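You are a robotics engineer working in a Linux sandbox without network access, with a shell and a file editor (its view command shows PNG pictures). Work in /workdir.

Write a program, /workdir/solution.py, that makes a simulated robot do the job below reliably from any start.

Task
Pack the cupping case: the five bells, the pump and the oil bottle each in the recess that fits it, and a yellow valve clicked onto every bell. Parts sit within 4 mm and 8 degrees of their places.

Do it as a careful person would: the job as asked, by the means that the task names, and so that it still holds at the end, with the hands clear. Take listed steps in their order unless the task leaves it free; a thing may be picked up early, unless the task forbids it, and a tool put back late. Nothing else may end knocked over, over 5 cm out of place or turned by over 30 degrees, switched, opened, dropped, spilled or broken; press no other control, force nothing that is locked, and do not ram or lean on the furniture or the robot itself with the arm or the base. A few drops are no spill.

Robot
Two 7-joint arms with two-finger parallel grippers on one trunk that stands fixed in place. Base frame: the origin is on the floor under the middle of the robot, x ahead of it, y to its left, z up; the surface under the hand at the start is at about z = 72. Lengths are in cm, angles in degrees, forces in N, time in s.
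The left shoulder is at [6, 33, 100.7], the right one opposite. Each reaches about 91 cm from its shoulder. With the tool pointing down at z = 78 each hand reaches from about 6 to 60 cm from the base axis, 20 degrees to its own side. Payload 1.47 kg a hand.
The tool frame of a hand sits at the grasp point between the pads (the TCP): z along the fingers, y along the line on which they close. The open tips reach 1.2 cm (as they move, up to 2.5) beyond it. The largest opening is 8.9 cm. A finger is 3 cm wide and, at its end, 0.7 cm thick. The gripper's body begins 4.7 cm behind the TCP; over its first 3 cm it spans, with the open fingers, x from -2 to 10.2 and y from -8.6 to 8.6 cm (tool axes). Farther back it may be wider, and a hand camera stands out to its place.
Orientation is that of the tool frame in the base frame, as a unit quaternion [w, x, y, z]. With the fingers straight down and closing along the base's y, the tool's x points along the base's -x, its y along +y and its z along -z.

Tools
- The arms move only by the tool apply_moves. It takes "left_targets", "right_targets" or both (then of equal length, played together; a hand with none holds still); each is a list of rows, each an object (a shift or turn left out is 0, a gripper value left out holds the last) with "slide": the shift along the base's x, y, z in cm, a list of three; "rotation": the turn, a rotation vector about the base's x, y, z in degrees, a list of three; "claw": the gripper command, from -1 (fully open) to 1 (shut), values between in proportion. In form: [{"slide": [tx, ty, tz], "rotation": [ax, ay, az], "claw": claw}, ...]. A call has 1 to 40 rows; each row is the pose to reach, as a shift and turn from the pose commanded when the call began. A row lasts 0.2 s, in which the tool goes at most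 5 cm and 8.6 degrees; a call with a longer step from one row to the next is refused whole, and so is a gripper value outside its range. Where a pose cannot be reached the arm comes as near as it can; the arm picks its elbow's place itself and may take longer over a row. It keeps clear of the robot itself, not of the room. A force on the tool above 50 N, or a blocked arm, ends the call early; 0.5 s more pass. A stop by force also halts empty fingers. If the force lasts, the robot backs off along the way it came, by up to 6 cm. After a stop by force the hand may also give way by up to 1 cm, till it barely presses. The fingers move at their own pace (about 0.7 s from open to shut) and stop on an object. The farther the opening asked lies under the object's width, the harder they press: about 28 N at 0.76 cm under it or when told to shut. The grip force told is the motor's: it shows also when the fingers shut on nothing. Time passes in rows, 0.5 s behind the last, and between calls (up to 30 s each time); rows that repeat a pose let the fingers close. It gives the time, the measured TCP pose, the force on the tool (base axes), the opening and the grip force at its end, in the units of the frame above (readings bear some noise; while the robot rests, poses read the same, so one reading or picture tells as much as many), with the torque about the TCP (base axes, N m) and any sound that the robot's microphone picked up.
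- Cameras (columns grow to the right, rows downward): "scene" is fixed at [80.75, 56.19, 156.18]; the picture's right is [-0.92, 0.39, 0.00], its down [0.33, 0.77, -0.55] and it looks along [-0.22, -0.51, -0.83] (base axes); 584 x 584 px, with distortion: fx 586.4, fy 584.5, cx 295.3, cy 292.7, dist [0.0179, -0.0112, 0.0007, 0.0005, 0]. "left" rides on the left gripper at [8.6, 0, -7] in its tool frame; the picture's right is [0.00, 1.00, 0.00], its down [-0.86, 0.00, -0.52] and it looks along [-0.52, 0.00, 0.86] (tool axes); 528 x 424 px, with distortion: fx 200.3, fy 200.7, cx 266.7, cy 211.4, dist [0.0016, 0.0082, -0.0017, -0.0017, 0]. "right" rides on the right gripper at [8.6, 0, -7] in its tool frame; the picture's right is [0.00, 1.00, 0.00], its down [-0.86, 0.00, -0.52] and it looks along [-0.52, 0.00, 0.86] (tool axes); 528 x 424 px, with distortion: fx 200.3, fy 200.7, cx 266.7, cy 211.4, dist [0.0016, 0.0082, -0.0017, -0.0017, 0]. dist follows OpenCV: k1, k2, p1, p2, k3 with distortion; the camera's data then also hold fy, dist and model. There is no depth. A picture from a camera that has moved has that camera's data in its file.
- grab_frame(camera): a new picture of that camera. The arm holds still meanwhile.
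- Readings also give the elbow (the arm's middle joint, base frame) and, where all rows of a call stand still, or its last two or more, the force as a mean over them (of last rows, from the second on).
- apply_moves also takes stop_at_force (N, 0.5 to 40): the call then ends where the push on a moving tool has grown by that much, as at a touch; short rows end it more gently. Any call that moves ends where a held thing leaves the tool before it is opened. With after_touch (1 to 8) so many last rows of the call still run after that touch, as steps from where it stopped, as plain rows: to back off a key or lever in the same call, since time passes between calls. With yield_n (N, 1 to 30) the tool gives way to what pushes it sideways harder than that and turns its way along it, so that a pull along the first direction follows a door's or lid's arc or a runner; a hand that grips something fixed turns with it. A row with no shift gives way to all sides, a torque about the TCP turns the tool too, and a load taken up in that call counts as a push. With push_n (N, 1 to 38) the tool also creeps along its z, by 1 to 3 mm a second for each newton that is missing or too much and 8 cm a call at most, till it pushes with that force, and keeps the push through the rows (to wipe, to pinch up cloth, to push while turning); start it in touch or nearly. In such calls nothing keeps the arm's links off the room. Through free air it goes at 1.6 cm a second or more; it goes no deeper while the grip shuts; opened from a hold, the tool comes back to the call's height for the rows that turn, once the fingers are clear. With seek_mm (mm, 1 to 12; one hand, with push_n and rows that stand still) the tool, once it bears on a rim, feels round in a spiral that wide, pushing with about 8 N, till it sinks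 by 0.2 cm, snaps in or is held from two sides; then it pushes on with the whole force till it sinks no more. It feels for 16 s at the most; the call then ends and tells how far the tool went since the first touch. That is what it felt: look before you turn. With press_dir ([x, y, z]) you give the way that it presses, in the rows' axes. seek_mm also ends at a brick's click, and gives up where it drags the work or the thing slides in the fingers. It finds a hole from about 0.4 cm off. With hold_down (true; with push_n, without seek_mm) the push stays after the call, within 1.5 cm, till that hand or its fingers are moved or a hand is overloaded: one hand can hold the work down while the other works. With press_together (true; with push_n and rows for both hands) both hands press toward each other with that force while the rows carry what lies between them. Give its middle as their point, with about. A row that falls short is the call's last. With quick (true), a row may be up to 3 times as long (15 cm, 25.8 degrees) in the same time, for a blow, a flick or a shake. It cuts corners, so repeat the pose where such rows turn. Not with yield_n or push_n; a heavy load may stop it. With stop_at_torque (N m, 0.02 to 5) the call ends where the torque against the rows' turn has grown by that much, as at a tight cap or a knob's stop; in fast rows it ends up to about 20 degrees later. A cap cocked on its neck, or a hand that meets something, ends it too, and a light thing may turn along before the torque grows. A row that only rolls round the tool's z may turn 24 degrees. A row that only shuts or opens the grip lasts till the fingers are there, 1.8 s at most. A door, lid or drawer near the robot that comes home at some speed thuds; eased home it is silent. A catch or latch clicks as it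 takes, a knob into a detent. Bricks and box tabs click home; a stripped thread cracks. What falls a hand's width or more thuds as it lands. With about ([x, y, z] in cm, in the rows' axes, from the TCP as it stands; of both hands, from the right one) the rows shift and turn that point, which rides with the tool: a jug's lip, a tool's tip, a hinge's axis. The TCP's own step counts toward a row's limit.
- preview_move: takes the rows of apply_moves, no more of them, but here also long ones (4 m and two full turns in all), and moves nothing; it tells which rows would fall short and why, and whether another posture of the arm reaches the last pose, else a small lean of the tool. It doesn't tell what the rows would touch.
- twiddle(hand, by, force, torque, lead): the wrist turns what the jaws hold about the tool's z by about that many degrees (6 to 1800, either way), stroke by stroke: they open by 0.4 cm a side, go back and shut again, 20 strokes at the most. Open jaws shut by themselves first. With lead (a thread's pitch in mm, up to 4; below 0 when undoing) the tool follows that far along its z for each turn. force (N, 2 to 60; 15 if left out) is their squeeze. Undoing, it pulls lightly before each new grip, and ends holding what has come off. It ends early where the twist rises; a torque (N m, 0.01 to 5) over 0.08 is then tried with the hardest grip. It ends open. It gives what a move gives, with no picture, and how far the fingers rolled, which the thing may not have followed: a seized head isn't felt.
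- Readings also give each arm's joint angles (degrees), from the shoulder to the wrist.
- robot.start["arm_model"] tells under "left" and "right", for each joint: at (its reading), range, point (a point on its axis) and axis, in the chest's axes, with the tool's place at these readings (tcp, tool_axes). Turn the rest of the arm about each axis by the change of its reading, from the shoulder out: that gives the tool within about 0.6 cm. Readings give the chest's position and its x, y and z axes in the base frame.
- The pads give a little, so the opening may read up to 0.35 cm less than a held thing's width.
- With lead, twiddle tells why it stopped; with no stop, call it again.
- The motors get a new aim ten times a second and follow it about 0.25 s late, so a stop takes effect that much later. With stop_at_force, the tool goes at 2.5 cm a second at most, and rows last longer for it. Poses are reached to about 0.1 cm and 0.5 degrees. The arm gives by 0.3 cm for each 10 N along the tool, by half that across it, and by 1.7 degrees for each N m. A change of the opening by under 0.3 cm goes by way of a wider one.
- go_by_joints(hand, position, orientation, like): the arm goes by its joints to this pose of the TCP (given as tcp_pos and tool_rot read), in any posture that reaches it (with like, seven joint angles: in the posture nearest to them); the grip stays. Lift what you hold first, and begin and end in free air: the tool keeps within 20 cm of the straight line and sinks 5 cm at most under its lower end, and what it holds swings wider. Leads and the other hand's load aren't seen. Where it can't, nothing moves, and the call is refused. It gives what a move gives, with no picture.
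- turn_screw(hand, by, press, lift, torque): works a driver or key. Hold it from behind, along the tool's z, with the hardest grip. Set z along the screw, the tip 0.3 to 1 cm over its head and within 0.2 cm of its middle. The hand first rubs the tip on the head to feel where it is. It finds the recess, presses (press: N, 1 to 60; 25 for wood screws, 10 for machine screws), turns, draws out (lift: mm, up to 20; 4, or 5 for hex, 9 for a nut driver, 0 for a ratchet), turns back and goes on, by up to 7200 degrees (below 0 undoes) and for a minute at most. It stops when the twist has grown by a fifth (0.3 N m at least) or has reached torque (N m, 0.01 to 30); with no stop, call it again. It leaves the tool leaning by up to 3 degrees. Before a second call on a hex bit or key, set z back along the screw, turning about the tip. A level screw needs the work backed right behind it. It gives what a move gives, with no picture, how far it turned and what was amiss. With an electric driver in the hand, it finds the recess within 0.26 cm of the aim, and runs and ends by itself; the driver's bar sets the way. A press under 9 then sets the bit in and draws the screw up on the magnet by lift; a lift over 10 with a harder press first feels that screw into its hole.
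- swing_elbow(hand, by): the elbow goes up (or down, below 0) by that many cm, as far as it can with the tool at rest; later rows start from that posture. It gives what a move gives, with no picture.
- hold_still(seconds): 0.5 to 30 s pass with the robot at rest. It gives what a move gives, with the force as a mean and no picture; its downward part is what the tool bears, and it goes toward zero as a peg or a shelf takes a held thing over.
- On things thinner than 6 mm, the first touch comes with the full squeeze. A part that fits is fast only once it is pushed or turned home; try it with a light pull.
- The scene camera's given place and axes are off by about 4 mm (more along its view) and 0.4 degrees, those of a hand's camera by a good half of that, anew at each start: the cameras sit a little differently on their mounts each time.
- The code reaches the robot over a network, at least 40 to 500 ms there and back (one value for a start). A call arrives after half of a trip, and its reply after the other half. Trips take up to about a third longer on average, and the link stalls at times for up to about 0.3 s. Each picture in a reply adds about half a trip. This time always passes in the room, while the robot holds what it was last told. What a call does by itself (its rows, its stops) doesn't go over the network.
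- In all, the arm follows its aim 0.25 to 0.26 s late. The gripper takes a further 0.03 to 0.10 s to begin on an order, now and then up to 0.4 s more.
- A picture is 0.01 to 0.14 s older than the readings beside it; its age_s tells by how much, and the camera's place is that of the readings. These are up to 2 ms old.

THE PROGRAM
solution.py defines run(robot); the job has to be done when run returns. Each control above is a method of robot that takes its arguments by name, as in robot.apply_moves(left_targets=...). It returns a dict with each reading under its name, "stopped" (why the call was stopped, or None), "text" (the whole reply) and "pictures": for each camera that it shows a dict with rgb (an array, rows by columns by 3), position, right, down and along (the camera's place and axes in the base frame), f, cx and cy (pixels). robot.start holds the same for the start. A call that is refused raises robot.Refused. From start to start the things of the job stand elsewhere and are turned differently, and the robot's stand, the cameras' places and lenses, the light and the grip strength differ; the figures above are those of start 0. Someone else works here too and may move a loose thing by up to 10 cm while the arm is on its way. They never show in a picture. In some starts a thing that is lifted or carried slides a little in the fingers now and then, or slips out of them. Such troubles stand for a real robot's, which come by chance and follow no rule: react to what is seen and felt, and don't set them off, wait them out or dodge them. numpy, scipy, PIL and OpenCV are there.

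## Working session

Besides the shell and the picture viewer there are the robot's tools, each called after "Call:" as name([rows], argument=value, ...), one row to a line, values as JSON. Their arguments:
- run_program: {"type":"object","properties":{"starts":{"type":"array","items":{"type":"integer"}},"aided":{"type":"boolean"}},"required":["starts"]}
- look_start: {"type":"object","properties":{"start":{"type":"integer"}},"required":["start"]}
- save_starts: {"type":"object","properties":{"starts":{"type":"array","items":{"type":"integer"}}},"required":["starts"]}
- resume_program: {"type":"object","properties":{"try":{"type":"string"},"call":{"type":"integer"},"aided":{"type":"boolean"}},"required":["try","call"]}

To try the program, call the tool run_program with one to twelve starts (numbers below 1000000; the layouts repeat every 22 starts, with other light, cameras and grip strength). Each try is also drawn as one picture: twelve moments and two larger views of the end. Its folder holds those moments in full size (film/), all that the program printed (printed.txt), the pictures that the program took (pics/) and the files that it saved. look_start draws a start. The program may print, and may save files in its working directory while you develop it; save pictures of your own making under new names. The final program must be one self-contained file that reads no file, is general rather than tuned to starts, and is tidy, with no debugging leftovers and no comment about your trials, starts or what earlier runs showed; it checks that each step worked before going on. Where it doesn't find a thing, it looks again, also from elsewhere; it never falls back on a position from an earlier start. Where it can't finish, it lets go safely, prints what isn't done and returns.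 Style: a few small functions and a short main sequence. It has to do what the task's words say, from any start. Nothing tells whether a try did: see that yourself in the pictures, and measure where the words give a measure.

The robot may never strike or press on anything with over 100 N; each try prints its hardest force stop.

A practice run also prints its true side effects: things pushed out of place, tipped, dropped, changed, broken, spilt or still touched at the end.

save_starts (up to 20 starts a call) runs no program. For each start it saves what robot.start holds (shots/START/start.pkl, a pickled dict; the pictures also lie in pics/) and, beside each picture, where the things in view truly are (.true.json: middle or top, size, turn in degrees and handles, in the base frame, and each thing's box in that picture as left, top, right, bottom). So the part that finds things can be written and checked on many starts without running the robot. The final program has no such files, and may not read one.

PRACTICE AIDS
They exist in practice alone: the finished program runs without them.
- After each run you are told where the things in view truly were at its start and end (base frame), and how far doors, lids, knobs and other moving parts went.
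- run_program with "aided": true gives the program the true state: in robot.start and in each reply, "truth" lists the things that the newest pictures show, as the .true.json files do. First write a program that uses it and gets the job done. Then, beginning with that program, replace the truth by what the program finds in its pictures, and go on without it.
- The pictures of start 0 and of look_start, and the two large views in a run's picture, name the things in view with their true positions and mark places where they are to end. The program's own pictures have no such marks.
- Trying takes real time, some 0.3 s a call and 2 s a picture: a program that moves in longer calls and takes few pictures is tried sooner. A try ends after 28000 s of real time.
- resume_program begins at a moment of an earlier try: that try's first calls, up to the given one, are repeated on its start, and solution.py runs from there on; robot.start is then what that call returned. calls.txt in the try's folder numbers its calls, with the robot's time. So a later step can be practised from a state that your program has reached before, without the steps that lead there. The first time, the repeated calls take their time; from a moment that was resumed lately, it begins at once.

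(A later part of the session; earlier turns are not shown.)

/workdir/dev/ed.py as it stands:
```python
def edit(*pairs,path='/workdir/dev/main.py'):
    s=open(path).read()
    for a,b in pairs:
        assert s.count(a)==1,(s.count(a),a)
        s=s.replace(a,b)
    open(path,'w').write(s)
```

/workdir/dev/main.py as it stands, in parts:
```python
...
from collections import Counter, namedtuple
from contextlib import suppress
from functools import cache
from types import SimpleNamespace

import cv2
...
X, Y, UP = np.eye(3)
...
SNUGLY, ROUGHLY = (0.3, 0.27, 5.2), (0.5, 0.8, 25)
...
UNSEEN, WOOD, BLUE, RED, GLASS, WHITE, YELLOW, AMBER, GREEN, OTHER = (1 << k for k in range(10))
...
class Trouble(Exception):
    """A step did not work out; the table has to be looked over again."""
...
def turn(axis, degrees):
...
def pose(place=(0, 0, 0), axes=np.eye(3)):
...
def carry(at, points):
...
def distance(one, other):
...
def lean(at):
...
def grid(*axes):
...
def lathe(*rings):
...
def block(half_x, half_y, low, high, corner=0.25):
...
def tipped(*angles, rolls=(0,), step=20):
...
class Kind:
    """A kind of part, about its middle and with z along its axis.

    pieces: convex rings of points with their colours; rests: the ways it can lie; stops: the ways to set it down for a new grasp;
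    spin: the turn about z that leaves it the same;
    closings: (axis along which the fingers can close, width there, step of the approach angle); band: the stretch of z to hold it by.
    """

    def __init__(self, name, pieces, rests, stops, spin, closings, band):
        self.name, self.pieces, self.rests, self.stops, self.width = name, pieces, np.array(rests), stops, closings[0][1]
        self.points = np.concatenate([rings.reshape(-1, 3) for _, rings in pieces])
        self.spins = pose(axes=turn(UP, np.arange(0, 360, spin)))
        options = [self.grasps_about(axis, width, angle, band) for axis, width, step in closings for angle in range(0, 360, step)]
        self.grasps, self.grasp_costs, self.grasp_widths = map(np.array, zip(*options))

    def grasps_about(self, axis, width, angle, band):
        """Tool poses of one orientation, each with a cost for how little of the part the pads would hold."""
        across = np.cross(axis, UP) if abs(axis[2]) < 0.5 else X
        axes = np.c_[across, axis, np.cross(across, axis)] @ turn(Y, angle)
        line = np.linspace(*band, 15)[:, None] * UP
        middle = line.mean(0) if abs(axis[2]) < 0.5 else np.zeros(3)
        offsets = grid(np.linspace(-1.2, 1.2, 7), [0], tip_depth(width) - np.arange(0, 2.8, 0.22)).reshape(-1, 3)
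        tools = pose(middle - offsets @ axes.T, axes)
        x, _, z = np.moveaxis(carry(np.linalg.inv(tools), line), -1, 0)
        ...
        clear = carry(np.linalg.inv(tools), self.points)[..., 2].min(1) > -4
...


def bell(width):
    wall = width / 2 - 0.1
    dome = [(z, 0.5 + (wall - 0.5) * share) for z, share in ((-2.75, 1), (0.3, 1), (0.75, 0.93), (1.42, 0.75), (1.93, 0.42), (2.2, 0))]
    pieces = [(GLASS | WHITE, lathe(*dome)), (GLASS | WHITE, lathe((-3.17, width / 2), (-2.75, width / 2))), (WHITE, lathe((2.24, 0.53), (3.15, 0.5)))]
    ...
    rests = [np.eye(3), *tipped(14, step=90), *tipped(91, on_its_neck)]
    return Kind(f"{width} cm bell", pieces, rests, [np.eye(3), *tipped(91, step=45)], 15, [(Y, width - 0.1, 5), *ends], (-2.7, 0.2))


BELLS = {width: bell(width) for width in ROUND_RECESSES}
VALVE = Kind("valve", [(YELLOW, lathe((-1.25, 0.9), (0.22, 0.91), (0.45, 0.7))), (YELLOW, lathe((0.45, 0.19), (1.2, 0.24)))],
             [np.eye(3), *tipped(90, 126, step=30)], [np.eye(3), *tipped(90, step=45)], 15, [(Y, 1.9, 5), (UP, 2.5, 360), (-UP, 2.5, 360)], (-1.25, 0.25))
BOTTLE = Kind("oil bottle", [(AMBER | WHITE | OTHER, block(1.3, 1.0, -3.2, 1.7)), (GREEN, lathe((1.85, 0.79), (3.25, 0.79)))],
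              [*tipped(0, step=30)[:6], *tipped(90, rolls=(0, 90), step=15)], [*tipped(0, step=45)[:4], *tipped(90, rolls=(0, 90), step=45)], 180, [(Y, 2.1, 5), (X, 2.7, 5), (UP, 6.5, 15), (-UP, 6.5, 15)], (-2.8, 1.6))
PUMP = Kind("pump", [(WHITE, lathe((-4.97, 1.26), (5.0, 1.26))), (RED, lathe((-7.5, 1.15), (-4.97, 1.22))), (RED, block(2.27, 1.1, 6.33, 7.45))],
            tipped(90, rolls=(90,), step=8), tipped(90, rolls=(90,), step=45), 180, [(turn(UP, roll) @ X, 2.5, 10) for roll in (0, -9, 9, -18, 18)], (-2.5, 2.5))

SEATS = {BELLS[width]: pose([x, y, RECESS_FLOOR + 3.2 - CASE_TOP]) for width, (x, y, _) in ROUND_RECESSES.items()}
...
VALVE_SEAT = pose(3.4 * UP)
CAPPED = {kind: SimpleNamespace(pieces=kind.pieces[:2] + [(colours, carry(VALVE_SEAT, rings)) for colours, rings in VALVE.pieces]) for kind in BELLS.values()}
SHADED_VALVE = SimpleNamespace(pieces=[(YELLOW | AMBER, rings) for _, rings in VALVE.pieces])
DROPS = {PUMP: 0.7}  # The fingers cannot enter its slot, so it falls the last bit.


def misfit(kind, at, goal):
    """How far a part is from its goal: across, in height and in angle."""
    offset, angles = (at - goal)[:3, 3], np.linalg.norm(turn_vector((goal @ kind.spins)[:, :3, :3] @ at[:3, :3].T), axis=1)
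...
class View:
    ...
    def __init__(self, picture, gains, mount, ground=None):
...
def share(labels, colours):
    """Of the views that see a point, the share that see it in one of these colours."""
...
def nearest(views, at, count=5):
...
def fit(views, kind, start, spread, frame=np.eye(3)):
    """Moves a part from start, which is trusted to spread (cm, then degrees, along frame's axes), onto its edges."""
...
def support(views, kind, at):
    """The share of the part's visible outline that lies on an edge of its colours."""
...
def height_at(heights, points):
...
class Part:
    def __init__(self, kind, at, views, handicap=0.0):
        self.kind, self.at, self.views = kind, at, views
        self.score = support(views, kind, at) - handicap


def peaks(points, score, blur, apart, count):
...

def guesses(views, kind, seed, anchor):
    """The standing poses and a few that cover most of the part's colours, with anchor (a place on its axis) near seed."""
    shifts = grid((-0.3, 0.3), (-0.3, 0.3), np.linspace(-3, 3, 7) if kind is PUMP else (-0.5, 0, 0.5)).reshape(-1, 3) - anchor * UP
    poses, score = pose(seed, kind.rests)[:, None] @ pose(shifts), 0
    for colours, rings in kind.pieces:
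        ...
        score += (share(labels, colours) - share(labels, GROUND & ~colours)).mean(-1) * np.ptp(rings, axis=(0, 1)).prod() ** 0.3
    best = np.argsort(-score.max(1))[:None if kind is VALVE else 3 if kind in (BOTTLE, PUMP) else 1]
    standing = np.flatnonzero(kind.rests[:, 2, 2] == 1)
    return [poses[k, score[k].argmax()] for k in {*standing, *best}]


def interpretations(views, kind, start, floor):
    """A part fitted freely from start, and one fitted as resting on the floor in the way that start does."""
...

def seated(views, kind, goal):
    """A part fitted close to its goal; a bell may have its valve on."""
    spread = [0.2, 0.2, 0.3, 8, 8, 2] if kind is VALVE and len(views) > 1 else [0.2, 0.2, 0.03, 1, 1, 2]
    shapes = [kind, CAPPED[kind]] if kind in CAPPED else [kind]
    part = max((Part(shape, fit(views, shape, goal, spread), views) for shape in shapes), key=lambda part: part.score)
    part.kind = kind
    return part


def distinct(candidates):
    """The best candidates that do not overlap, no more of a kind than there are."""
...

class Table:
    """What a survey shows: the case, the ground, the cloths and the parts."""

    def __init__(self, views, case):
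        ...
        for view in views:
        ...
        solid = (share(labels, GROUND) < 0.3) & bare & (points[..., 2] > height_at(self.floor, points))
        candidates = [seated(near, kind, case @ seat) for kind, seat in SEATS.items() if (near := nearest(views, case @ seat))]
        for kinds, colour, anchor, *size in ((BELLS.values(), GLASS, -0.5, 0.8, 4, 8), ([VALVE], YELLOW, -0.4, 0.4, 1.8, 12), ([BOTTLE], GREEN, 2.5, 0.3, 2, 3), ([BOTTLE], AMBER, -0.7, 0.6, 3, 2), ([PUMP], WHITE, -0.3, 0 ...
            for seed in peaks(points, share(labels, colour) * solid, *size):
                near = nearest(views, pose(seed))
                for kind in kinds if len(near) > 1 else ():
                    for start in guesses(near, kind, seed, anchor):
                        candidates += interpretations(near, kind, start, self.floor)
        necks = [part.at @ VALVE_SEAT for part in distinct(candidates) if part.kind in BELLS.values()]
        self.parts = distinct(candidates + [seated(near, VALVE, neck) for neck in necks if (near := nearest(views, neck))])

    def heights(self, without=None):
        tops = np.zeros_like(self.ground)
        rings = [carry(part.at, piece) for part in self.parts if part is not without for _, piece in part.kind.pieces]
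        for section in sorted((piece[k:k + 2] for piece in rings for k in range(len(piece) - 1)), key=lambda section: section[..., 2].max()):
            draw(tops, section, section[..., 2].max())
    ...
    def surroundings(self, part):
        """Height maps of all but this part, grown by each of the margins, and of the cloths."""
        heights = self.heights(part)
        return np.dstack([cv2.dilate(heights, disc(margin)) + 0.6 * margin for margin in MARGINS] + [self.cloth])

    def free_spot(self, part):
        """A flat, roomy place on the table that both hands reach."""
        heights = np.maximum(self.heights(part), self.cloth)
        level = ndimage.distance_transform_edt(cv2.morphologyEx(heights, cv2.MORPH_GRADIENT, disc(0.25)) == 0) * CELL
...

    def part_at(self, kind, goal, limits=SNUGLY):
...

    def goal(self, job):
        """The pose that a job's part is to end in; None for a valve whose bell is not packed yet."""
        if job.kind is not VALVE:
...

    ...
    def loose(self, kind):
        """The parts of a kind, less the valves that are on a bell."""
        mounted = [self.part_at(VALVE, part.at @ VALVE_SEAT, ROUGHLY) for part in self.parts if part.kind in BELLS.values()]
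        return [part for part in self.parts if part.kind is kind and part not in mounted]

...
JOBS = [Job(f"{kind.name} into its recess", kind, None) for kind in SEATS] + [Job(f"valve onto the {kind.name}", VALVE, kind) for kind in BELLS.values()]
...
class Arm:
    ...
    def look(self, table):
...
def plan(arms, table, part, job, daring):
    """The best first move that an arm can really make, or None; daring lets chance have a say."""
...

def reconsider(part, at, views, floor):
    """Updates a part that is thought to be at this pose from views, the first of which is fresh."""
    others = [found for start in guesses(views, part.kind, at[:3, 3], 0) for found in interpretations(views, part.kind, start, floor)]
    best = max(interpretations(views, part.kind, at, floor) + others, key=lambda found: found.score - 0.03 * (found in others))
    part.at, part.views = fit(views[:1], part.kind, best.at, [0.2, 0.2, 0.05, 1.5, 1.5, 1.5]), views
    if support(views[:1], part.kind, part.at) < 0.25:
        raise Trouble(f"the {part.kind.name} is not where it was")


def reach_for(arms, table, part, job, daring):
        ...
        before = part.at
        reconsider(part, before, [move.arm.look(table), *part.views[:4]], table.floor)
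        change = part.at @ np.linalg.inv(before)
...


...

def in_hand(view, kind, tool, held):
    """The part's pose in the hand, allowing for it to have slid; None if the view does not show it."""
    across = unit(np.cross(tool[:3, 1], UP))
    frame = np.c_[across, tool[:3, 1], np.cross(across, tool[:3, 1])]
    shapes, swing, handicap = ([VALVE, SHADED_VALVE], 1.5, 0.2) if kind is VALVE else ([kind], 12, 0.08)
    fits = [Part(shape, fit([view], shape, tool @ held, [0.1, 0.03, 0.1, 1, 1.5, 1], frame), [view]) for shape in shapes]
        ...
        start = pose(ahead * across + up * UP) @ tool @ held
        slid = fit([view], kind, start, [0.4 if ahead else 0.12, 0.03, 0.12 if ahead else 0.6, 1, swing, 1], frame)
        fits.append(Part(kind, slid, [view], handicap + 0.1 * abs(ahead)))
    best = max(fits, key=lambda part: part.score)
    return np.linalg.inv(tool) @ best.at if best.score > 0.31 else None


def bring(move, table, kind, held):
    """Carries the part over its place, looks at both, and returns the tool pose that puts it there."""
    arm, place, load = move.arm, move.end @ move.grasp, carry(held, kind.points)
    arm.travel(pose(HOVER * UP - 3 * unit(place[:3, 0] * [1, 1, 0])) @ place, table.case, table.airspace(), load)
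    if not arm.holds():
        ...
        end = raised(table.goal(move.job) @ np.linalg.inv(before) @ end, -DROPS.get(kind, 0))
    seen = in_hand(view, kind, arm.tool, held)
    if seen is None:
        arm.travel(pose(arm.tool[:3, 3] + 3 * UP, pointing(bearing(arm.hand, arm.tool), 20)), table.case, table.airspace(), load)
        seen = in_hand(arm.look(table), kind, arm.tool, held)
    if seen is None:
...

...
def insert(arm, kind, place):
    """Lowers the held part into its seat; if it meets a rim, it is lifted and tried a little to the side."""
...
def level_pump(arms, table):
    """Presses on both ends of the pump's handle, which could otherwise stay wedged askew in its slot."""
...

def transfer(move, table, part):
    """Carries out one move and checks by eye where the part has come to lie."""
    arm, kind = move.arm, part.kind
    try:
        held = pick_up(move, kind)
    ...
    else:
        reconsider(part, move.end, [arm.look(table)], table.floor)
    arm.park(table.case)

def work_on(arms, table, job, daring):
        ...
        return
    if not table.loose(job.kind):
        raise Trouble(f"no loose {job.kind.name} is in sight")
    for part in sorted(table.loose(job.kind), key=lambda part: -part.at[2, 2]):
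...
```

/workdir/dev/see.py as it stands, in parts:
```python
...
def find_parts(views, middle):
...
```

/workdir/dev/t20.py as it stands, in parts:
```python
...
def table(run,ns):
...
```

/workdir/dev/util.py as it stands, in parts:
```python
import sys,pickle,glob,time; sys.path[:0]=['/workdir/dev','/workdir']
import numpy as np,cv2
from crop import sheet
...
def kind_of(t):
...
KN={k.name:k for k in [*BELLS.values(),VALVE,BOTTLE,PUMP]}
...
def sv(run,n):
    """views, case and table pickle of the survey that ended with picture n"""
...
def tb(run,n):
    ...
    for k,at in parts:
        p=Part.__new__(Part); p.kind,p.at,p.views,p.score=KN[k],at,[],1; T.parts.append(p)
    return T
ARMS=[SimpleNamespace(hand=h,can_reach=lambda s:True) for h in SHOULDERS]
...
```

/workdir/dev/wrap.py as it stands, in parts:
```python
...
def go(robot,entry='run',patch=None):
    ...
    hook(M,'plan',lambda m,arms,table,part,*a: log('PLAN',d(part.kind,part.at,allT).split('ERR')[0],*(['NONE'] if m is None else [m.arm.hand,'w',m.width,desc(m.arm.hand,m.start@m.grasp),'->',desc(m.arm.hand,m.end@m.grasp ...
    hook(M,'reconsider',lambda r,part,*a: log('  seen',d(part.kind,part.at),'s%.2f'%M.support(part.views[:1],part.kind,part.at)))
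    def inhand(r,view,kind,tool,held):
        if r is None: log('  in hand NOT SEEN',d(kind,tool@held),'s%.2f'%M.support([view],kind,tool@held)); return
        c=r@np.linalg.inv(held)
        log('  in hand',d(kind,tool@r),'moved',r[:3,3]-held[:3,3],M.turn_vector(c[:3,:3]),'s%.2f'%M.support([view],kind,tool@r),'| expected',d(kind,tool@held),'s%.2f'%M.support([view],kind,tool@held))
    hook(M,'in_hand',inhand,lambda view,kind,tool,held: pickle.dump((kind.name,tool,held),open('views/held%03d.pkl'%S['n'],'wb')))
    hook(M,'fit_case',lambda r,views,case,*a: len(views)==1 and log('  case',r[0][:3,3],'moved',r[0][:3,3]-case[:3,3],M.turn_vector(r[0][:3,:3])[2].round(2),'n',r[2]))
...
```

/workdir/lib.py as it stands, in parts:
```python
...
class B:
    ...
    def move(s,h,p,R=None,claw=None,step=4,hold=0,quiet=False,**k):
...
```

```bash
cd /workdir; python - <<'EOF'
import sys; sys.path.insert(0,'dev')
from ed import edit
edit(
('''from contextlib import suppress
from functools import cache
from types import SimpleNamespace
''','''from contextlib import suppress
from copy import copy
from functools import cache
'''),
('''    pieces: convex rings of points with their colours; rests: the ways it can lie; stops: the ways to set it down for a new grasp;
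    spin: the turn about z that leaves it the same;
''','''    pieces: convex rings of points with their colours; sure: the share of its outline that has to be seen;
    rests: the ways it can lie; stops: the ways to set it down for a new grasp; spin: the turn about z that leaves it the same;
'''),
('''    def __init__(self, name, pieces, rests, stops, spin, closings, band):
        self.name, self.pieces, self.rests, self.stops, self.width = name, pieces, np.array(rests), stops, closings[0][1]
''','''    def __init__(self, name, pieces, sure, rests, stops, spin, closings, band):
        self.kind, self.name, self.pieces, self.sure = self, name, pieces, sure
        self.rests, self.stops, self.width = np.array(rests), stops, closings[0][1]
'''),
('''    def grasps_about(self, axis, width, angle, band):
''','''    def shaped(self, pieces):
        """The same kind of part with another look."""
        shape = copy(self)
        shape.pieces = pieces
        return shape

    def least_score(self, daring):
        return self.sure * 0.92 ** daring

    def grasps_about(self, axis, width, angle, band):
'''),
('''def bell(width):
''','''def bell(width):
    """A wide bell rolls onto its neck when laid on its side, so it is set down leaning instead and rights itself."""
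'''),
('''    return Kind(f"{width} cm bell", pieces, rests, [np.eye(3), *tipped(91, step=45)], 15, [(Y, width - 0.1, 5), *ends], (-2.7, 0.2))
''','''    stops = [np.eye(3), *tipped(on_its_neck - 108 if width > 5 else 91, step=45)]
    return Kind(f"{width} cm bell", pieces, 0.6, rests, stops, 15, [(Y, width - 0.1, 5), *ends], (-2.7, 0.2))
'''),
('''(YELLOW, lathe((0.45, 0.19), (1.2, 0.24)))],
''','''(YELLOW, lathe((0.45, 0.19), (1.2, 0.24)))], 0.31,
'''),
('''(GREEN, lathe((1.85, 0.79), (3.25, 0.79)))],
''','''(GREEN, lathe((1.85, 0.79), (3.25, 0.79)))], 0.42,
'''),
('''(RED, block(2.27, 1.1, 6.33, 7.45))],
''','''(RED, block(2.27, 1.1, 6.33, 7.45))], 0.45,
'''),
('''CAPPED = {kind: SimpleNamespace(pieces=kind.pieces[:2] + [(colours, carry(VALVE_SEAT, rings)) for colours, rings in VALVE.pieces]) for kind in BELLS.values()}
SHADED_VALVE = SimpleNamespace(pieces=[(YELLOW | AMBER, rings) for _, rings in VALVE.pieces])
''','''CAP = [(colours, carry(VALVE_SEAT, rings)) for colours, rings in VALVE.pieces]
SHAPES = {kind: [kind] for kind in (VALVE, BOTTLE, PUMP)} | {kind: [kind, kind.shaped(kind.pieces[:2] + CAP)] for kind in BELLS.values()}
SHADED_VALVE = VALVE.shaped([(YELLOW | AMBER, rings) for _, rings in VALVE.pieces])
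'''),
('''    def __init__(self, kind, at, views, handicap=0.0):
        self.kind, self.at, self.views = kind, at, views
        self.score = support(views, kind, at) - handicap
''','''    def __init__(self, shape, at, views, handicap=0.0):
        self.shape, self.kind, self.at, self.views = shape, shape.kind, at, views
        self.score = support(views, shape, at) - handicap
'''),
('''def guesses(views, kind, seed, anchor):
    """The standing poses and a few that cover most of the part's colours, with anchor (a place on its axis) near seed."""
    shifts = grid((-0.3, 0.3), (-0.3, 0.3), np.linspace(-3, 3, 7) if kind is PUMP else (-0.5, 0, 0.5)).reshape(-1, 3) - anchor * UP
''','''def guesses(views, kind, seed, anchor, thorough):
    """The standing poses and a few that cover most of the part's colours, with anchor (a place on its axis) near seed."""
    across = np.linspace(-1.8, 1.8, 7) if thorough else (-0.3, 0.3)
    along = np.linspace(-3, 3, 7) if kind is PUMP else across if thorough else (-0.5, 0, 0.5)
    shifts = grid(across, across, along).reshape(-1, 3) - anchor * UP
'''),
('''    best = np.argsort(-score.max(1))[:None if kind is VALVE else 3 if kind in (BOTTLE, PUMP) else 1]
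''','''    best = np.argsort(-score.max(1))[:None if kind is VALVE else 8 if thorough else 3 if kind in (BOTTLE, PUMP) else 1]
'''),
('''def seated(views, kind, goal):
''','''def candidates_near(views, kind, seed, anchor, floor, thorough):
    """The ways in which a part of this kind may lie near seed; a thorough search looks farther, and for bells with a valve on too."""
    shapes = SHAPES[kind] if thorough else [kind]
    return [part for shape in shapes for start in guesses(views, shape, seed, anchor, thorough) for part in interpretations(views, shape, start, floor)]


def seated(views, kind, goal):
'''),
('''    shapes = [kind, CAPPED[kind]] if kind in CAPPED else [kind]
    part = max((Part(shape, fit(views, shape, goal, spread), views) for shape in shapes), key=lambda part: part.score)
    part.kind = kind
    return part
''','''    return max((Part(shape, fit(views, shape, goal, spread), views) for shape in SHAPES[kind]), key=lambda part: part.score)
'''),
('''        candidates = [seated(near, kind, case @ seat) for kind, seat in SEATS.items() if (near := nearest(views, case @ seat))]
        for kinds, colour, anchor, *size in ((BELLS.values(), GLASS, -0.5, 0.8, 4, 8), ([VALVE], YELLOW, -0.4, 0.4, 1.8, 12), ([BOTTLE], GREEN, 2.5, 0.3, 2, 3), ([BOTTLE], AMBER, -0.7, 0.6, 3, 2), ([PUMP], WHITE, -0.3, 0.7, 4, 4)):
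            for seed in peaks(points, share(labels, colour) * solid, *size):
                near = nearest(views, pose(seed))
                for kind in kinds if len(near) > 1 else ():
                    for start in guesses(near, kind, seed, anchor):
                        candidates += interpretations(near, kind, start, self.floor)
        necks = [part.at @ VALVE_SEAT for part in distinct(candidates) if part.kind in BELLS.values()]
        self.parts = distinct(candidates + [seated(near, VALVE, neck) for neck in necks if (near := nearest(views, neck))])

    def heights(self, without=None):
        tops = np.zeros_like(self.ground)
        rings = [carry(part.at, piece) for part in self.parts if part is not without for _, piece in part.kind.pieces]
''','''        leads = [(kind, seed, anchor) for kinds, colour, anchor, *size in CLUES for seed in peaks(points, share(labels, colour) * solid, *size) for kind in kinds]
        self.parts = find_parts(views, case, leads, self.floor)

    def heights(self, without=()):
        tops = np.zeros_like(self.ground)
        rings = [carry(part.at, piece) for part in self.parts if part not in without for _, piece in part.kind.pieces]
'''),
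('''class Table:
''','''def find_parts(views, case, leads, floor):
    """Fits the parts in their seats and at the leads, and searches thoroughly for those that are not seen well by then."""
    candidates, sure = [seated(near, kind, case @ seat) for kind, seat in SEATS.items() if (near := nearest(views, case @ seat))], []
    for thorough in (False, True):
        for kind, seed, anchor in leads:
            near = nearest(views, pose(seed))
            if len(near) > 1 and not any(part.kind is kind or distance(part.at, pose(seed)) < part.kind.width / 2 for part in sure):
                candidates += candidates_near(near, kind, seed, anchor, floor, thorough)
        sure = [part for part in distinct(candidates) if part.score > part.kind.sure]
    necks = [part.at @ VALVE_SEAT for part in distinct(candidates) if part.kind in BELLS.values()]
    return distinct(candidates + [seated(near, VALVE, neck) for neck in necks if (near := nearest(views, neck))])


class Table:
'''),
('''DROPS = {PUMP: 0.7}  # The fingers cannot enter its slot, so it falls the last bit.
''','''DROPS = {PUMP: 0.7}  # The fingers cannot enter its slot, so it falls the last bit.

# Where to look for parts: kinds, a colour, its place on their axis, and the size, spacing and number of its patches.
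CLUES = [(BELLS.values(), GLASS, -0.5, 0.8, 4, 8), ([VALVE], YELLOW, -0.4, 0.4, 1.8, 12), ([BOTTLE], GREEN, 2.5, 0.3, 2, 3), ([BOTTLE], AMBER, -0.7, 0.6, 3, 2), ([PUMP], WHITE, -0.3, 0.7, 4, 4)]
'''),
('''        heights = self.heights(part)
''','''        heights = self.heights([part, self.valve_on(part)])
'''),
('''np.maximum(self.heights(part), self.cloth)''','''np.maximum(self.heights([part]), self.cloth)'''),
('''    def goal(self, job):
''','''    def valve_on(self, part):
        return self.part_at(VALVE, part.at @ VALVE_SEAT, ROUGHLY) if part.kind in BELLS.values() else None

    def goal(self, job):
'''),
('''        mounted = [self.part_at(VALVE, part.at @ VALVE_SEAT, ROUGHLY) for part in self.parts if part.kind in BELLS.values()]
''','''        mounted = [self.valve_on(part) for part in self.parts]
'''),
('''def reconsider(part, at, views, floor):
    """Updates a part that is thought to be at this pose from views, the first of which is fresh."""
    others = [found for start in guesses(views, part.kind, at[:3, 3], 0) for found in interpretations(views, part.kind, start, floor)]
    best = max(interpretations(views, part.kind, at, floor) + others, key=lambda found: found.score - 0.03 * (found in others))
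    part.at, part.views = fit(views[:1], part.kind, best.at, [0.2, 0.2, 0.05, 1.5, 1.5, 1.5]), views
    if support(views[:1], part.kind, part.at) < 0.25:
        raise Trouble(f"the {part.kind.name} is not where it was")
''','''def reconsider(part, at, views, floor, daring):
    """Updates a part that is thought to be at this pose from views, the first of which is fresh."""
    for thorough in (False, True):
        others = candidates_near(views, part.kind, at[:3, 3], 0, floor, thorough)
        best = max(interpretations(views, part.shape, at, floor) + others, key=lambda found: found.score - 0.03 * (found in others))
        part.at, part.views = fit(views[:1], best.shape, best.at, [0.2, 0.2, 0.05, 1.5, 1.5, 1.5]), views
        if support(views[:1], best.shape, part.at) > part.kind.least_score(daring):
            return
    raise Trouble(f"the {part.kind.name} is not where it was")
'''),
('''*part.views[:4]], table.floor)''','''*part.views[:4]], table.floor, daring)'''),
('''def in_hand(view, kind, tool, held):
    """The part's pose in the hand, allowing for it to have slid; None if the view does not show it."""
''','''def in_hand(view, part, tool, held, daring):
    """The part's pose in the hand, allowing for it to have slid; None if the view does not show it, or if it has swung far."""
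'''),
('''if kind is VALVE else ([kind], 12, 0.08)''','''if part.kind is VALVE else ([part.shape], 12, 0.08)'''),
('''        slid = fit([view], kind, start, [0.4 if ahead else 0.12, 0.03, 0.12 if ahead else 0.6, 1, swing, 1], frame)
        fits.append(Part(kind, slid, [view], handicap + 0.1 * abs(ahead)))
    best = max(fits, key=lambda part: part.score)
    return np.linalg.inv(tool) @ best.at if best.score > 0.31 else None
''','''        slid = fit([view], part.shape, start, [0.4 if ahead else 0.12, 0.03, 0.12 if ahead else 0.6, 1, swing, 1], frame)
        fits.append(Part(part.shape, slid, [view], handicap + 0.1 * abs(ahead)))
    best = max(fits, key=lambda found: found.score)
    plausible = best.score > part.kind.least_score(daring) and lean(np.linalg.inv(tool @ held) @ best.at) < 15
    return np.linalg.inv(tool) @ best.at if plausible else None
'''),
('''def bring(move, table, kind, held):
    """Carries the part over its place, looks at both, and returns the tool pose that puts it there."""
    arm, place, load = move.arm, move.end @ move.grasp, carry(held, kind.points)
''','''def bring(move, table, part, held, daring):
    """Carries the part over its place, looks at both, and returns the tool pose that puts it there."""
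    arm, kind, place, load = move.arm, part.kind, move.end @ move.grasp, carry(held, part.kind.points)
'''),
('''in_hand(view, kind, arm.tool, held)''','''in_hand(view, part, arm.tool, held, daring)'''),
('''in_hand(arm.look(table), kind, arm.tool, held)''','''in_hand(arm.look(table), part, arm.tool, held, daring)'''),
('''def transfer(move, table, part):
    """Carries out one move and checks by eye where the part has come to lie."""
    arm, kind = move.arm, part.kind
''','''def transfer(move, table, part, daring):
    """Carries out one move and checks by eye where the part has come to lie."""
    arm, kind, valve = move.arm, part.kind, table.valve_on(part)
'''),
('''bring(move, table, kind, held)
        if''','''bring(move, table, part, held, daring)
        if'''),
('''        reconsider(part, move.end, [arm.look(table)], table.floor)
''','''        reconsider(part, move.end, [arm.look(table)], table.floor, daring)
    if valve:
        valve.at = part.at @ VALVE_SEAT
'''),
('''            transfer(move, table, part)
            if move.job:''','''            transfer(move, table, part, daring)
            if move.job:'''),
('''            transfer(move, table, part)


def run''','''            transfer(move, table, part, daring)


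def run'''),
('''    if not table.loose(job.kind):
''','''    if job.kind is PUMP and daring % 2 == 0 and table.part_at(PUMP, table.goal(job), ROUGHLY):
        level_pump(arms, table)
        return
    if not table.loose(job.kind):
'''),
)
EOF
cat > dev/t32.py <<'EOF'
from util import *
R='026_start902366'
for n in (13,46,116,128,249):
    V,case=sv(R,n); t0=time.time(); T=Table(V,case); print('survey',n,round(time.time()-t0,1),'s',len(T.parts))
    TR=[t for v in V for t in v.truth if 'centre' in t]
    for p in T.parts:
        t=min((t for t in TR if kind_of(t) is p.kind),key=lambda t:np.linalg.norm(p.at[:3,3]-t['centre']))
        if p.kind in(BELLS[3.0],BELLS[5.8]) or np.linalg.norm(p.at[:3,3]-t['centre'])>.3: print('  ',p.kind.name,p.shape is not p.kind,p.at[:3,3],round(lean(p.at)),'s%.2f'%p.score,'err',p.at[:3,3]-t['centre'],t['tilt'],'valve' if T.valve_on(p) else '')
EOF
cd dev; python t32.py
```

```text
Traceback (most recent call last):
  File "/workdir/dev/t32.py", line 1, in <module>
    from util import *
  File "/workdir/dev/util.py", line 70, in <module>
    ARMS=[SimpleNamespace(hand=h,can_reach=lambda s:True) for h in SHOULDERS]
          ^^^^^^^^^^^^^^^
NameError: name 'SimpleNamespace' is not defined
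```

```bash
cd /workdir/dev; sed -i 's/^import numpy as np,cv2$/import numpy as np,cv2\nfrom types import SimpleNamespace/' util.py; python t32.py
```

```text
survey 13 20.7 s 12
   3.0 cm bell False [ 58.36 -16.66  76.07] 0 s0.87 err [-0.04 -0.06 -0.03] 0 
   5.8 cm bell False [72.89 15.1  76.88] 109 s0.85 err [-0.01 -0.   -0.02] 108 
survey 46 25.2 s 12
   3.0 cm bell False [ 58.37 -16.64  76.07] 0 s0.89 err [-0.03 -0.04 -0.03] 0 
   5.8 cm bell False [39.65  4.21 74.6 ] 136 s0.88 err [-0.15  0.01  0.  ] 136 
survey 116 31.6 s 12
   5.8 cm bell False [41.91 -1.74 74.6 ] 136 s0.84 err [-0.09 -0.04  0.  ] 136 
   3.0 cm bell True [64.91  8.27 77.59] 18 s0.61 err [-0.09 -0.03 -0.01] 19 valve
survey 128 30.3 s 12
   5.8 cm bell False [41.88 -1.7  74.6 ] 136 s0.80 err [-0.12  0.   -0.  ] 136 
   3.0 cm bell True [64.91  8.28 77.6 ] 19 s0.55 err [-0.09 -0.02 -0.  ] 19 valve
survey 249 33.5 s 12
   5.8 cm bell True [71.78 14.86 77.3 ] 0 s0.93 err [-0.02 -0.04  0.  ] 0 valve
   3.0 cm bell True [64.95  8.3  77.53] 17 s0.75 err [-0.05 -0.1  -0.07] 18 valve
```

```bash
cd /workdir/dev; python - <<'EOF'
from ed import edit
edit(('''        part.at, part.views = fit(views[:1], best.shape, best.at, [0.2, 0.2, 0.05, 1.5, 1.5, 1.5]), views
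        if support(views[:1], best.shape, part.at) >''','''        part.shape, part.views, part.at = best.shape, views, fit(views[:1], best.shape, best.at, [0.2, 0.2, 0.05, 1.5, 1.5, 1.5])
        if support(views[:1], part.shape, part.at) >'''))
s=open('util.py').read().replace("p.kind,p.at,p.views,p.score=KN[k],at,[],1;","p.kind,p.at,p.views,p.score=KN[k],at,[],1; p.shape=p.kind;"); open('util.py','w').write(s)
EOF
cat > t33.py <<'EOF'
from util import *
import copy
R='026_start902366'
def simulate(T,part,job,verbose=False):
    out=[]
    for k in range(4):
        m=plan(ARMS,T,part,job,0)
        if m is None: return out+['NONE']
        out.append('%s %d>%d t%d'%(m.arm.hand[0],*[np.degrees(np.arctan2((a@m.grasp)[2,0],-(a@m.grasp)[2,2])) for a in (m.start,m.end)],lean(m.end)))
        if m.job: return out+['IN']
        part.at=m.end
        if part.kind in BELLS.values() and lean(m.end)<35: part.at=pose([*m.end[:2,3],height_at(T.ground,m.end[:3,3])+3.17])
    return out+['LOOP']
if __name__=='__main__':
  for w in (5.8,5.1):
    K=BELLS[w]; job=[j for j in JOBS if j.kind is K][0]
    for (x,y) in ((41,-2),(85,16),(60,-15)):
        for heading in (0,90,180,250):
            T=tb(R,13); T.parts=[p for p in T.parts if p.kind is not BELLS[5.8] or w==5.8]
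            part=[p for p in T.parts if p.kind is K][0]
            T.parts=[p for p in T.parts if p is part or np.hypot(*(p.at[:2,3]-[x,y]))>7]
            axes=turn(UP,heading)@turn(Y,85+8.7*w); part.at=pose([x,y,height_at(T.ground,np.array([x,y]))-(K.points@axes[2]).min()],axes)
            t0=time.time(); print(w,x,y,heading,simulate(T,part,job),'%.0fs'%(time.time()-t0),flush=True)
EOF
timeout 550 python t33.py
```

```text
5.8 41 -2 0 ['l -40>67 t27', 'l 19>20 t0', 'IN'] 11s
5.8 41 -2 90 ['l 70>-37 t27', 'l 19>20 t0', 'IN'] 11s
5.8 41 -2 180 ['l 70>-37 t27', 'l 19>20 t0', 'IN'] 11s
5.8 41 -2 250 ['l -40>67 t27', 'l 19>20 t0', 'IN'] 11s
5.8 85 16 0 ['NONE'] 38s
5.8 85 16 90 ['NONE'] 40s
5.8 85 16 180 ['NONE'] 38s
5.8 85 16 250 ['NONE'] 37s
5.8 60 -15 0 ['r -40>67 t27', 'l 19>20 t0', 'IN'] 24s
5.8 60 -15 90 ['r -40>67 t27', 'l 19>20 t0', 'IN'] 10s
5.8 60 -15 180 ['NONE'] 37s
5.8 60 -15 250 ['r -40>67 t27', 'l 19>20 t0', 'IN'] 9s
5.1 41 -2 0 ['l -39>68 t21', 'l 19>20 t0', 'IN'] 10s
5.1 41 -2 90 ['r -39>68 t21', 'l 19>20 t0', 'IN'] 10s
5.1 41 -2 180 ['l 69>-38 t21', 'l 19>20 t0', 'IN'] 10s
5.1 41 -2 250 ['l -39>68 t21', 'l 19>20 t0', 'IN'] 10s
5.1 85 16 0 ['NONE'] 39s
5.1 85 16 90 ['l -40>68 t21', 'l 19>20 t0', 'IN'] 17s
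5.1 85 16 180 ['NONE'] 38s
5.1 85 16 250 ['NONE'] 39s
5.1 60 -15 0 ['r -40>68 t21', 'l 19>20 t0', 'IN'] 9s
5.1 60 -15 90 ['r -40>68 t21', 'l 19>20 t0', 'IN'] 34s
5.1 60 -15 180 ['l 70>-38 t21', 'l 19>20 t0', 'IN'] 24s
5.1 60 -15 250 ['r -39>68 t21', 'l 19>20 t0', 'IN'] 9s
```

```bash
cd /workdir/dev; python - <<'EOF'
from ed import edit
edit(('''    stops = [np.eye(3), *tipped(on_its_neck - 108 if width > 5 else 91, step=45)]
''','''    stops = [np.eye(3), *(tipped(on_its_neck, on_its_neck - 108, step=45) if width > 5 else tipped(91, step=45))]
'''),
('''axes) for axes in kind.stops]''','''axes) for axes in kind.stops if lean(part.at) > 45 or lean(axes) == 0]'''))
EOF
sed -i 's/for w in (5.8,5.1):/for w in map(float,sys.argv[1:]):/; s/((41,-2),(85,16),(60,-15))/((85,16),(60,-15),(84,-3))/' t33.py; (timeout 560 python t33.py 5.8 > /tmp/a.txt & timeout 560 python t33.py 5.1 4.4 > /tmp/b.txt; wait); cat /tmp/a.txt /tmp/b.txt; cat p2.py
```

```text
5.8 85 16 0 ['l 34>34 t135', 'l -40>67 t27', 'l 19>20 t0', 'IN'] 27s
5.8 85 16 90 ['l 34>30 t135', 'r -40>67 t27', 'l 19>20 t0', 'IN'] 26s
5.8 85 16 180 ['l 35>35 t135', 'r -40>67 t27', 'l 19>20 t0', 'IN'] 26s
5.8 85 16 250 ['l 29>25 t135', 'r -40>67 t27', 'l 19>20 t0', 'IN'] 26s
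5.8 60 -15 0 ['r 19>19 t135', 'r -40>67 t27', 'l 19>20 t0', 'IN'] 24s
5.8 60 -15 90 ['r -40>67 t27', 'l 19>20 t0', 'IN'] 12s
5.8 60 -15 180 ['r 20>20 t135', 'r 70>-37 t27', 'l 19>20 t0', 'IN'] 24s
5.8 60 -15 250 ['r -40>67 t27', 'l 19>20 t0', 'IN'] 13s
5.8 84 -3 0 ['r 44>44 t135', 'r -40>67 t27', 'l 19>20 t0', 'IN'] 24s
5.8 84 -3 90 ['l 39>35 t135', 'r -40>67 t27', 'l 19>20 t0', 'IN'] 24s
5.8 84 -3 180 ['r 45>45 t135', 'r 70>-37 t27', 'l 19>20 t0', 'IN'] 24s
5.8 84 -3 250 ['r 41>40 t135', 'r 70>-37 t27', 'l 19>20 t0', 'IN'] 24s
5.1 85 16 0 ['l 35>35 t129', 'l -39>68 t21', 'l 19>20 t0', 'IN'] 27s
5.1 85 16 90 ['l 28>24 t129', 'r 69>-38 t21', 'l 19>20 t0', 'IN'] 27s
5.1 85 16 180 ['l 39>39 t129', 'r -39>68 t21', 'l 19>20 t0', 'IN'] 27s
5.1 85 16 250 ['l 28>24 t129', 'r 69>-38 t21', 'l 19>20 t0', 'IN'] 27s
5.1 60 -15 0 ['r -40>68 t21', 'l 19>20 t0', 'IN'] 13s
5.1 60 -15 90 ['r 20>20 t129', 'r -39>68 t21', 'l 19>20 t0', 'IN'] 25s
5.1 60 -15 180 ['r 19>19 t129', 'r 69>-38 t21', 'l 19>20 t0', 'IN'] 25s
5.1 60 -15 250 ['r -39>68 t21', 'l 19>20 t0', 'IN'] 13s
5.1 84 -3 0 ['r 40>40 t129', 'r -39>68 t21', 'l 19>20 t0', 'IN'] 25s
5.1 84 -3 90 ['l 38>34 t129', 'r -39>68 t21', 'l 19>20 t0', 'IN'] 26s
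5.1 84 -3 180 ['r 44>44 t129', 'r 69>-38 t21', 'l 19>20 t0', 'IN'] 24s
5.1 84 -3 250 ['r -40>68 t21', 'l 19>20 t0', 'IN'] 13s
4.4 85 16 0 ['l 31>64 t91', 'r -25>64 t0', 'IN'] 5s
4.4 85 16 90 ['l 27>-9 t91', 'r -25>64 t0', 'IN'] 5s
4.4 85 16 180 ['l 43>10 t91', 'r -25>64 t0', 'IN'] 5s
4.4 85 16 250 ['l 27>-9 t91', 'r -25>64 t0', 'IN'] 5s
4.4 60 -15 0 ['r -8>24 t91', 'r -25>64 t0', 'IN'] 6s
4.4 60 -15 90 ['l 38>6 t91', 'r -25>64 t0', 'IN'] 6s
4.4 60 -15 180 ['r 33>0 t91', 'l -31>60 t0', 'IN'] 5s
4.4 60 -15 250 ['r 33>0 t91', 'l -31>60 t0', 'IN'] 6s
4.4 84 -3 0 ['r 31>64 t91', 'r -25>64 t0', 'IN'] 5s
4.4 84 -3 90 ['l 37>0 t91', 'r -25>64 t0', 'IN'] 5s
4.4 84 -3 180 ['r 48>16 t91', 'l -31>60 t0', 'IN'] 5s
4.4 84 -3 250 ['r 44>10 t91', 'l -31>60 t0', 'IN'] 5s
# planner on shuffled layouts
from t20 import *
import os
F='/workdir/dev/pool.pkl'
if not os.path.exists(F):
    P=[]
    for d in sorted(glob.glob('/workdir/runs/02[23]_*')):
        run=os.path.basename(d); T,V=table(run,next(surveys(run))); P.append((T.case,T.ground,T.cloth,[(p.kind.name,p.at) for p in T.parts])); print(run,len(T.parts),flush=True)
    pickle.dump(P,open(F,'wb')); sys.exit()
P=pickle.load(open(F,'rb'))
grp=lambda n:'bell' if 'bell' in n else n
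pool={}
for case,_,_,parts in P:
    for n,at in parts: pool.setdefault(grp(n),[]).append((at[0,3],at[1,3]-case[1,3],lean(at)))
def layout(seed):
    R=np.random.default_rng(seed); case,ground,cloth,_=P[R.integers(len(P))]
    T=Table.__new__(Table); T.case,T.ground,T.cloth=case,ground,cloth; T.floor=cv2.erode(ground,disc(.25)); T.parts=[]
    for kind in [PUMP,*BELLS.values(),BOTTLE]+[VALVE]*5:
        g=pool[grp(kind.name)]; H=cv2.dilate(T.heights(),disc(1.0))
        while True:
            x,y,l=g[R.integers(len(g))]; l=90 if kind is PUMP else 0 if l<45 else (126 if l>110 else 90) if kind is VALVE else 91 if kind is not BOTTLE else 90
            axes=turn(UP,R.uniform(0,360))@turn(Y,l)@turn(UP,90 if kind is PUMP else R.choice([0,90]))
            at=pose([min(91,x+R.normal(0,1.5)),y+case[1,3]+R.normal(0,2),0],axes); pts=carry(at,kind.points)
            pts=np.r_[pts,(pts+at[:3,3])/2,pts*.75+at[:3,3]*.25]; h=height_at(H,pts); g0=height_at(ground,pts)
            if h.max()<73 and np.ptp(g0)==0 and height_at(cloth,at[:3,3])==0: break
        p=Part.__new__(Part); p.kind,p.at,p.views,p.score=kind,raised(at,g0[0]-pts[:,2].min()),[],1; T.parts.append(p)
    return T
def solve(T):
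    def go(part,job):
        for k in range(4):
            m=plan(ARMS,T,part,job,0)
            if not m: return False
            part.at=T.goal(job) if m.job else m.end
            if m.job or not job: return True
    for rnd in range(3):
        left=T.jobs_left()
        if left and left[0].kind in BELLS.values():
            for p in T.stranded(): go(p,None)
        for job in left:
            if T.goal(job) is None: continue
            for part in sorted(T.loose(job.kind),key=lambda p:-p.at[2,2]):
                if go(part,job): break
        if len(T.jobs_left()) in(0,len(left)): break
    return rnd,['%s%s l%.0f h%.0f'%(p.kind.name,p.at[:3,3].round(1),lean(p.at),np.degrees(np.arctan2(p.at[1,2],p.at[0,2]))) for p in T.parts if p.at[2,3]<77 and p.kind is not PUMP or (p.kind is PUMP and not T.is_done(JOBS[5]))]
if __name__=='__main__':
    for seed in range(int(sys.argv[1]),int(sys.argv[2]),2):
        T=layout(seed); print(seed,T.case[:2,3].round(0),*solve(T),flush=True)
```

```bash
cd /workdir/dev; python - <<'EOF'
from ed import edit
edit(('''    def inhand(r,view,kind,tool,held):
''','''    def inhand(r,view,part,tool,held,daring):
        kind=part.kind
'''),
('''lambda view,kind,tool,held: pickle.dump((kind.name,''','''lambda view,part,tool,held,daring: pickle.dump((part.kind.name,'''),
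("M.support(part.views[:1],part.kind,part.at)","M.support(part.views[:1],part.shape,part.at)"),path='/workdir/dev/wrap.py')
EOF
cd ..; grep -n 'picture 105$' -B8 runs/026_start902366/log.txt | cut -c1-150; sed -n '1,3p' runs/026_start902366/calls.txt; wc -l runs/026_start902366/calls.txt
```

```text
822-      #699 1549s r ap 6 [-0.03 -0.11  6.  ]  -> [40.39 -2.39 84.38] F [-0.6, -0.7, 0.1] w 6.78 0.2   
823-      #700 1550s r ap 1 -1.0  -> [40.39 -2.4  84.36] F [0.8, 0.6, -0.3] w 8.87 0.1   
824-PRINT Looking again: the 5.8 cm bell does not go in.
825-      #701 1551s r ap 3 [0.   0.   1.59]  -> [40.41 -2.28 85.89] F [-0.2, 0.5, 1.0] w 8.87 0.0   
826-      #702 1555s r ap 16 [ -0.41 -37.72  14.11]  -> [ 39.96 -39.91 100.03] F [0.8, -0.2, 0.1] w 8.87 0.1 [ 151   35 -166  145   13   60  -23]  
827-      #703 1556s r ap 3 [0. 0. 0.]  -> [ 39.96 -39.91 100.03] F [0.3, 1.0, 0.0] w 8.87 0.1   
828-      #704 1561s r go 1 0  -> [ 40.01 -39.95 100.  ] F [-0.8, 0.0, 0.0] w 8.87 0.0 [ -4 -34  -8 144  -3  59 -10]  
829-      #705 1563s l ap 7 [ 7.15 -7.32 -7.25]  -> [47.29 32.74 92.71] F [0.0, 0.4, 0.5] w 8.87 0.1   
830:    picture 105
1 1.2 s apply_moves
2 5.0 s go_by_joints
3 6.3 s apply_moves
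1188 runs/026_start902366/calls.txt
```

Call:
resume_program(try="026_start902366", call=780, aided=true)

```text
start 902366: the program ran to its end; ended at 2183 s after 305 calls; force stops 0; side effects: none; picture: runs/027_start902366/film.png
truly, at the start (base frame, cm): largest cupping bell middle [84.0, -20.1, 75.2], turned -102.0 degrees; large cupping bell middle [70.4, 26.6, 76.1], turned 168.0 degrees; medium cupping bell middle [53.8, 26.2, 76.1], turned 90.0 degrees; small cupping bell middle [49.0, -18.0, 76.1], turned -14.0 degrees; smallest cupping bell middle [58.4, -16.6, 76.1], turned 149.0 degrees; cupping pump middle [49.8, 10.5, 74.1], turned -88.0 degrees; mugwort oil bottle middle [73.2, 39.2, 73.3], turned 76.0 degrees; cupping valve middle [65.8, -17.3, 74.1], turned 139.0 degrees; cupping valve middle [36.0, 12.2, 73.2], turned 133.0 degrees; cupping valve middle [72.9, -16.1, 74.1], turned -88.0 degrees; cupping valve middle [51.9, 21.6, 74.1], turned -180.0 degrees; cupping valve middle [40.5, 24.1, 73.2], turned 33.0 degrees; green t-shirt middle [58.9, -36.0, 74.6]; cupping case middle [67.5, 6.0, 74.2], turned -90.0 degrees; cupping work board middle [63.5, 6.0, 72.4], turned -90.0 degrees; yellow t-shirt middle [59.6, 50.4, 75.0]
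truly, at the end (base frame, cm): largest cupping bell middle [71.6, 14.7, 77.3], turned -60.0 degrees; large cupping bell middle [72.3, 5.4, 77.3], turned 138.0 degrees; medium cupping bell middle [72.3, -3.6, 77.3], turned 69.0 degrees; small cupping bell middle [64.5, 15.9, 77.3], turned 17.0 degrees; smallest cupping bell middle [65.3, 8.9, 77.3], turned 164.0 degrees; cupping pump middle [60.3, 5.3, 75.4], turned -90.0 degrees; mugwort oil bottle middle [65.7, -4.0, 77.3], turned 90.0 degrees; cupping valve middle [71.6, 14.7, 80.7], turned 157.0 degrees; cupping valve middle [65.3, 8.9, 80.6], turned 109.0 degrees; cupping valve middle [72.3, -3.6, 80.6], turned -56.0 degrees; cupping valve middle [64.5, 15.9, 80.6], turned 175.0 degrees; cupping valve middle [72.3, 5.4, 80.7], turned 9.0 degrees; green t-shirt middle [58.9, -36.0, 74.6]; yellow t-shirt middle [62.5, 53.4, 74.8]
truly, parts that move: flat batteries drawer slides from 0 (shut) to 90 (open) mm: 0 at the start, 0 to 0 on the way, 0 at the end; spare pegs drawer slides from 0 (shut) to 90 (open) mm: 0 at the start, 0 to 0 on the way, 0 at the end; rubber bands drawer slides from 0 (shut) to 90 (open) mm: 0 at the start, 0 to 0 on the way, 0 at the end; odds and ends drawer slides from 0 (shut) to 90 (open) mm: 0 at the start, 0 to 0 on the way, 0 at the end
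The case is packed.
pictures 55 calls 305 robot 2183 s real 654 s
```

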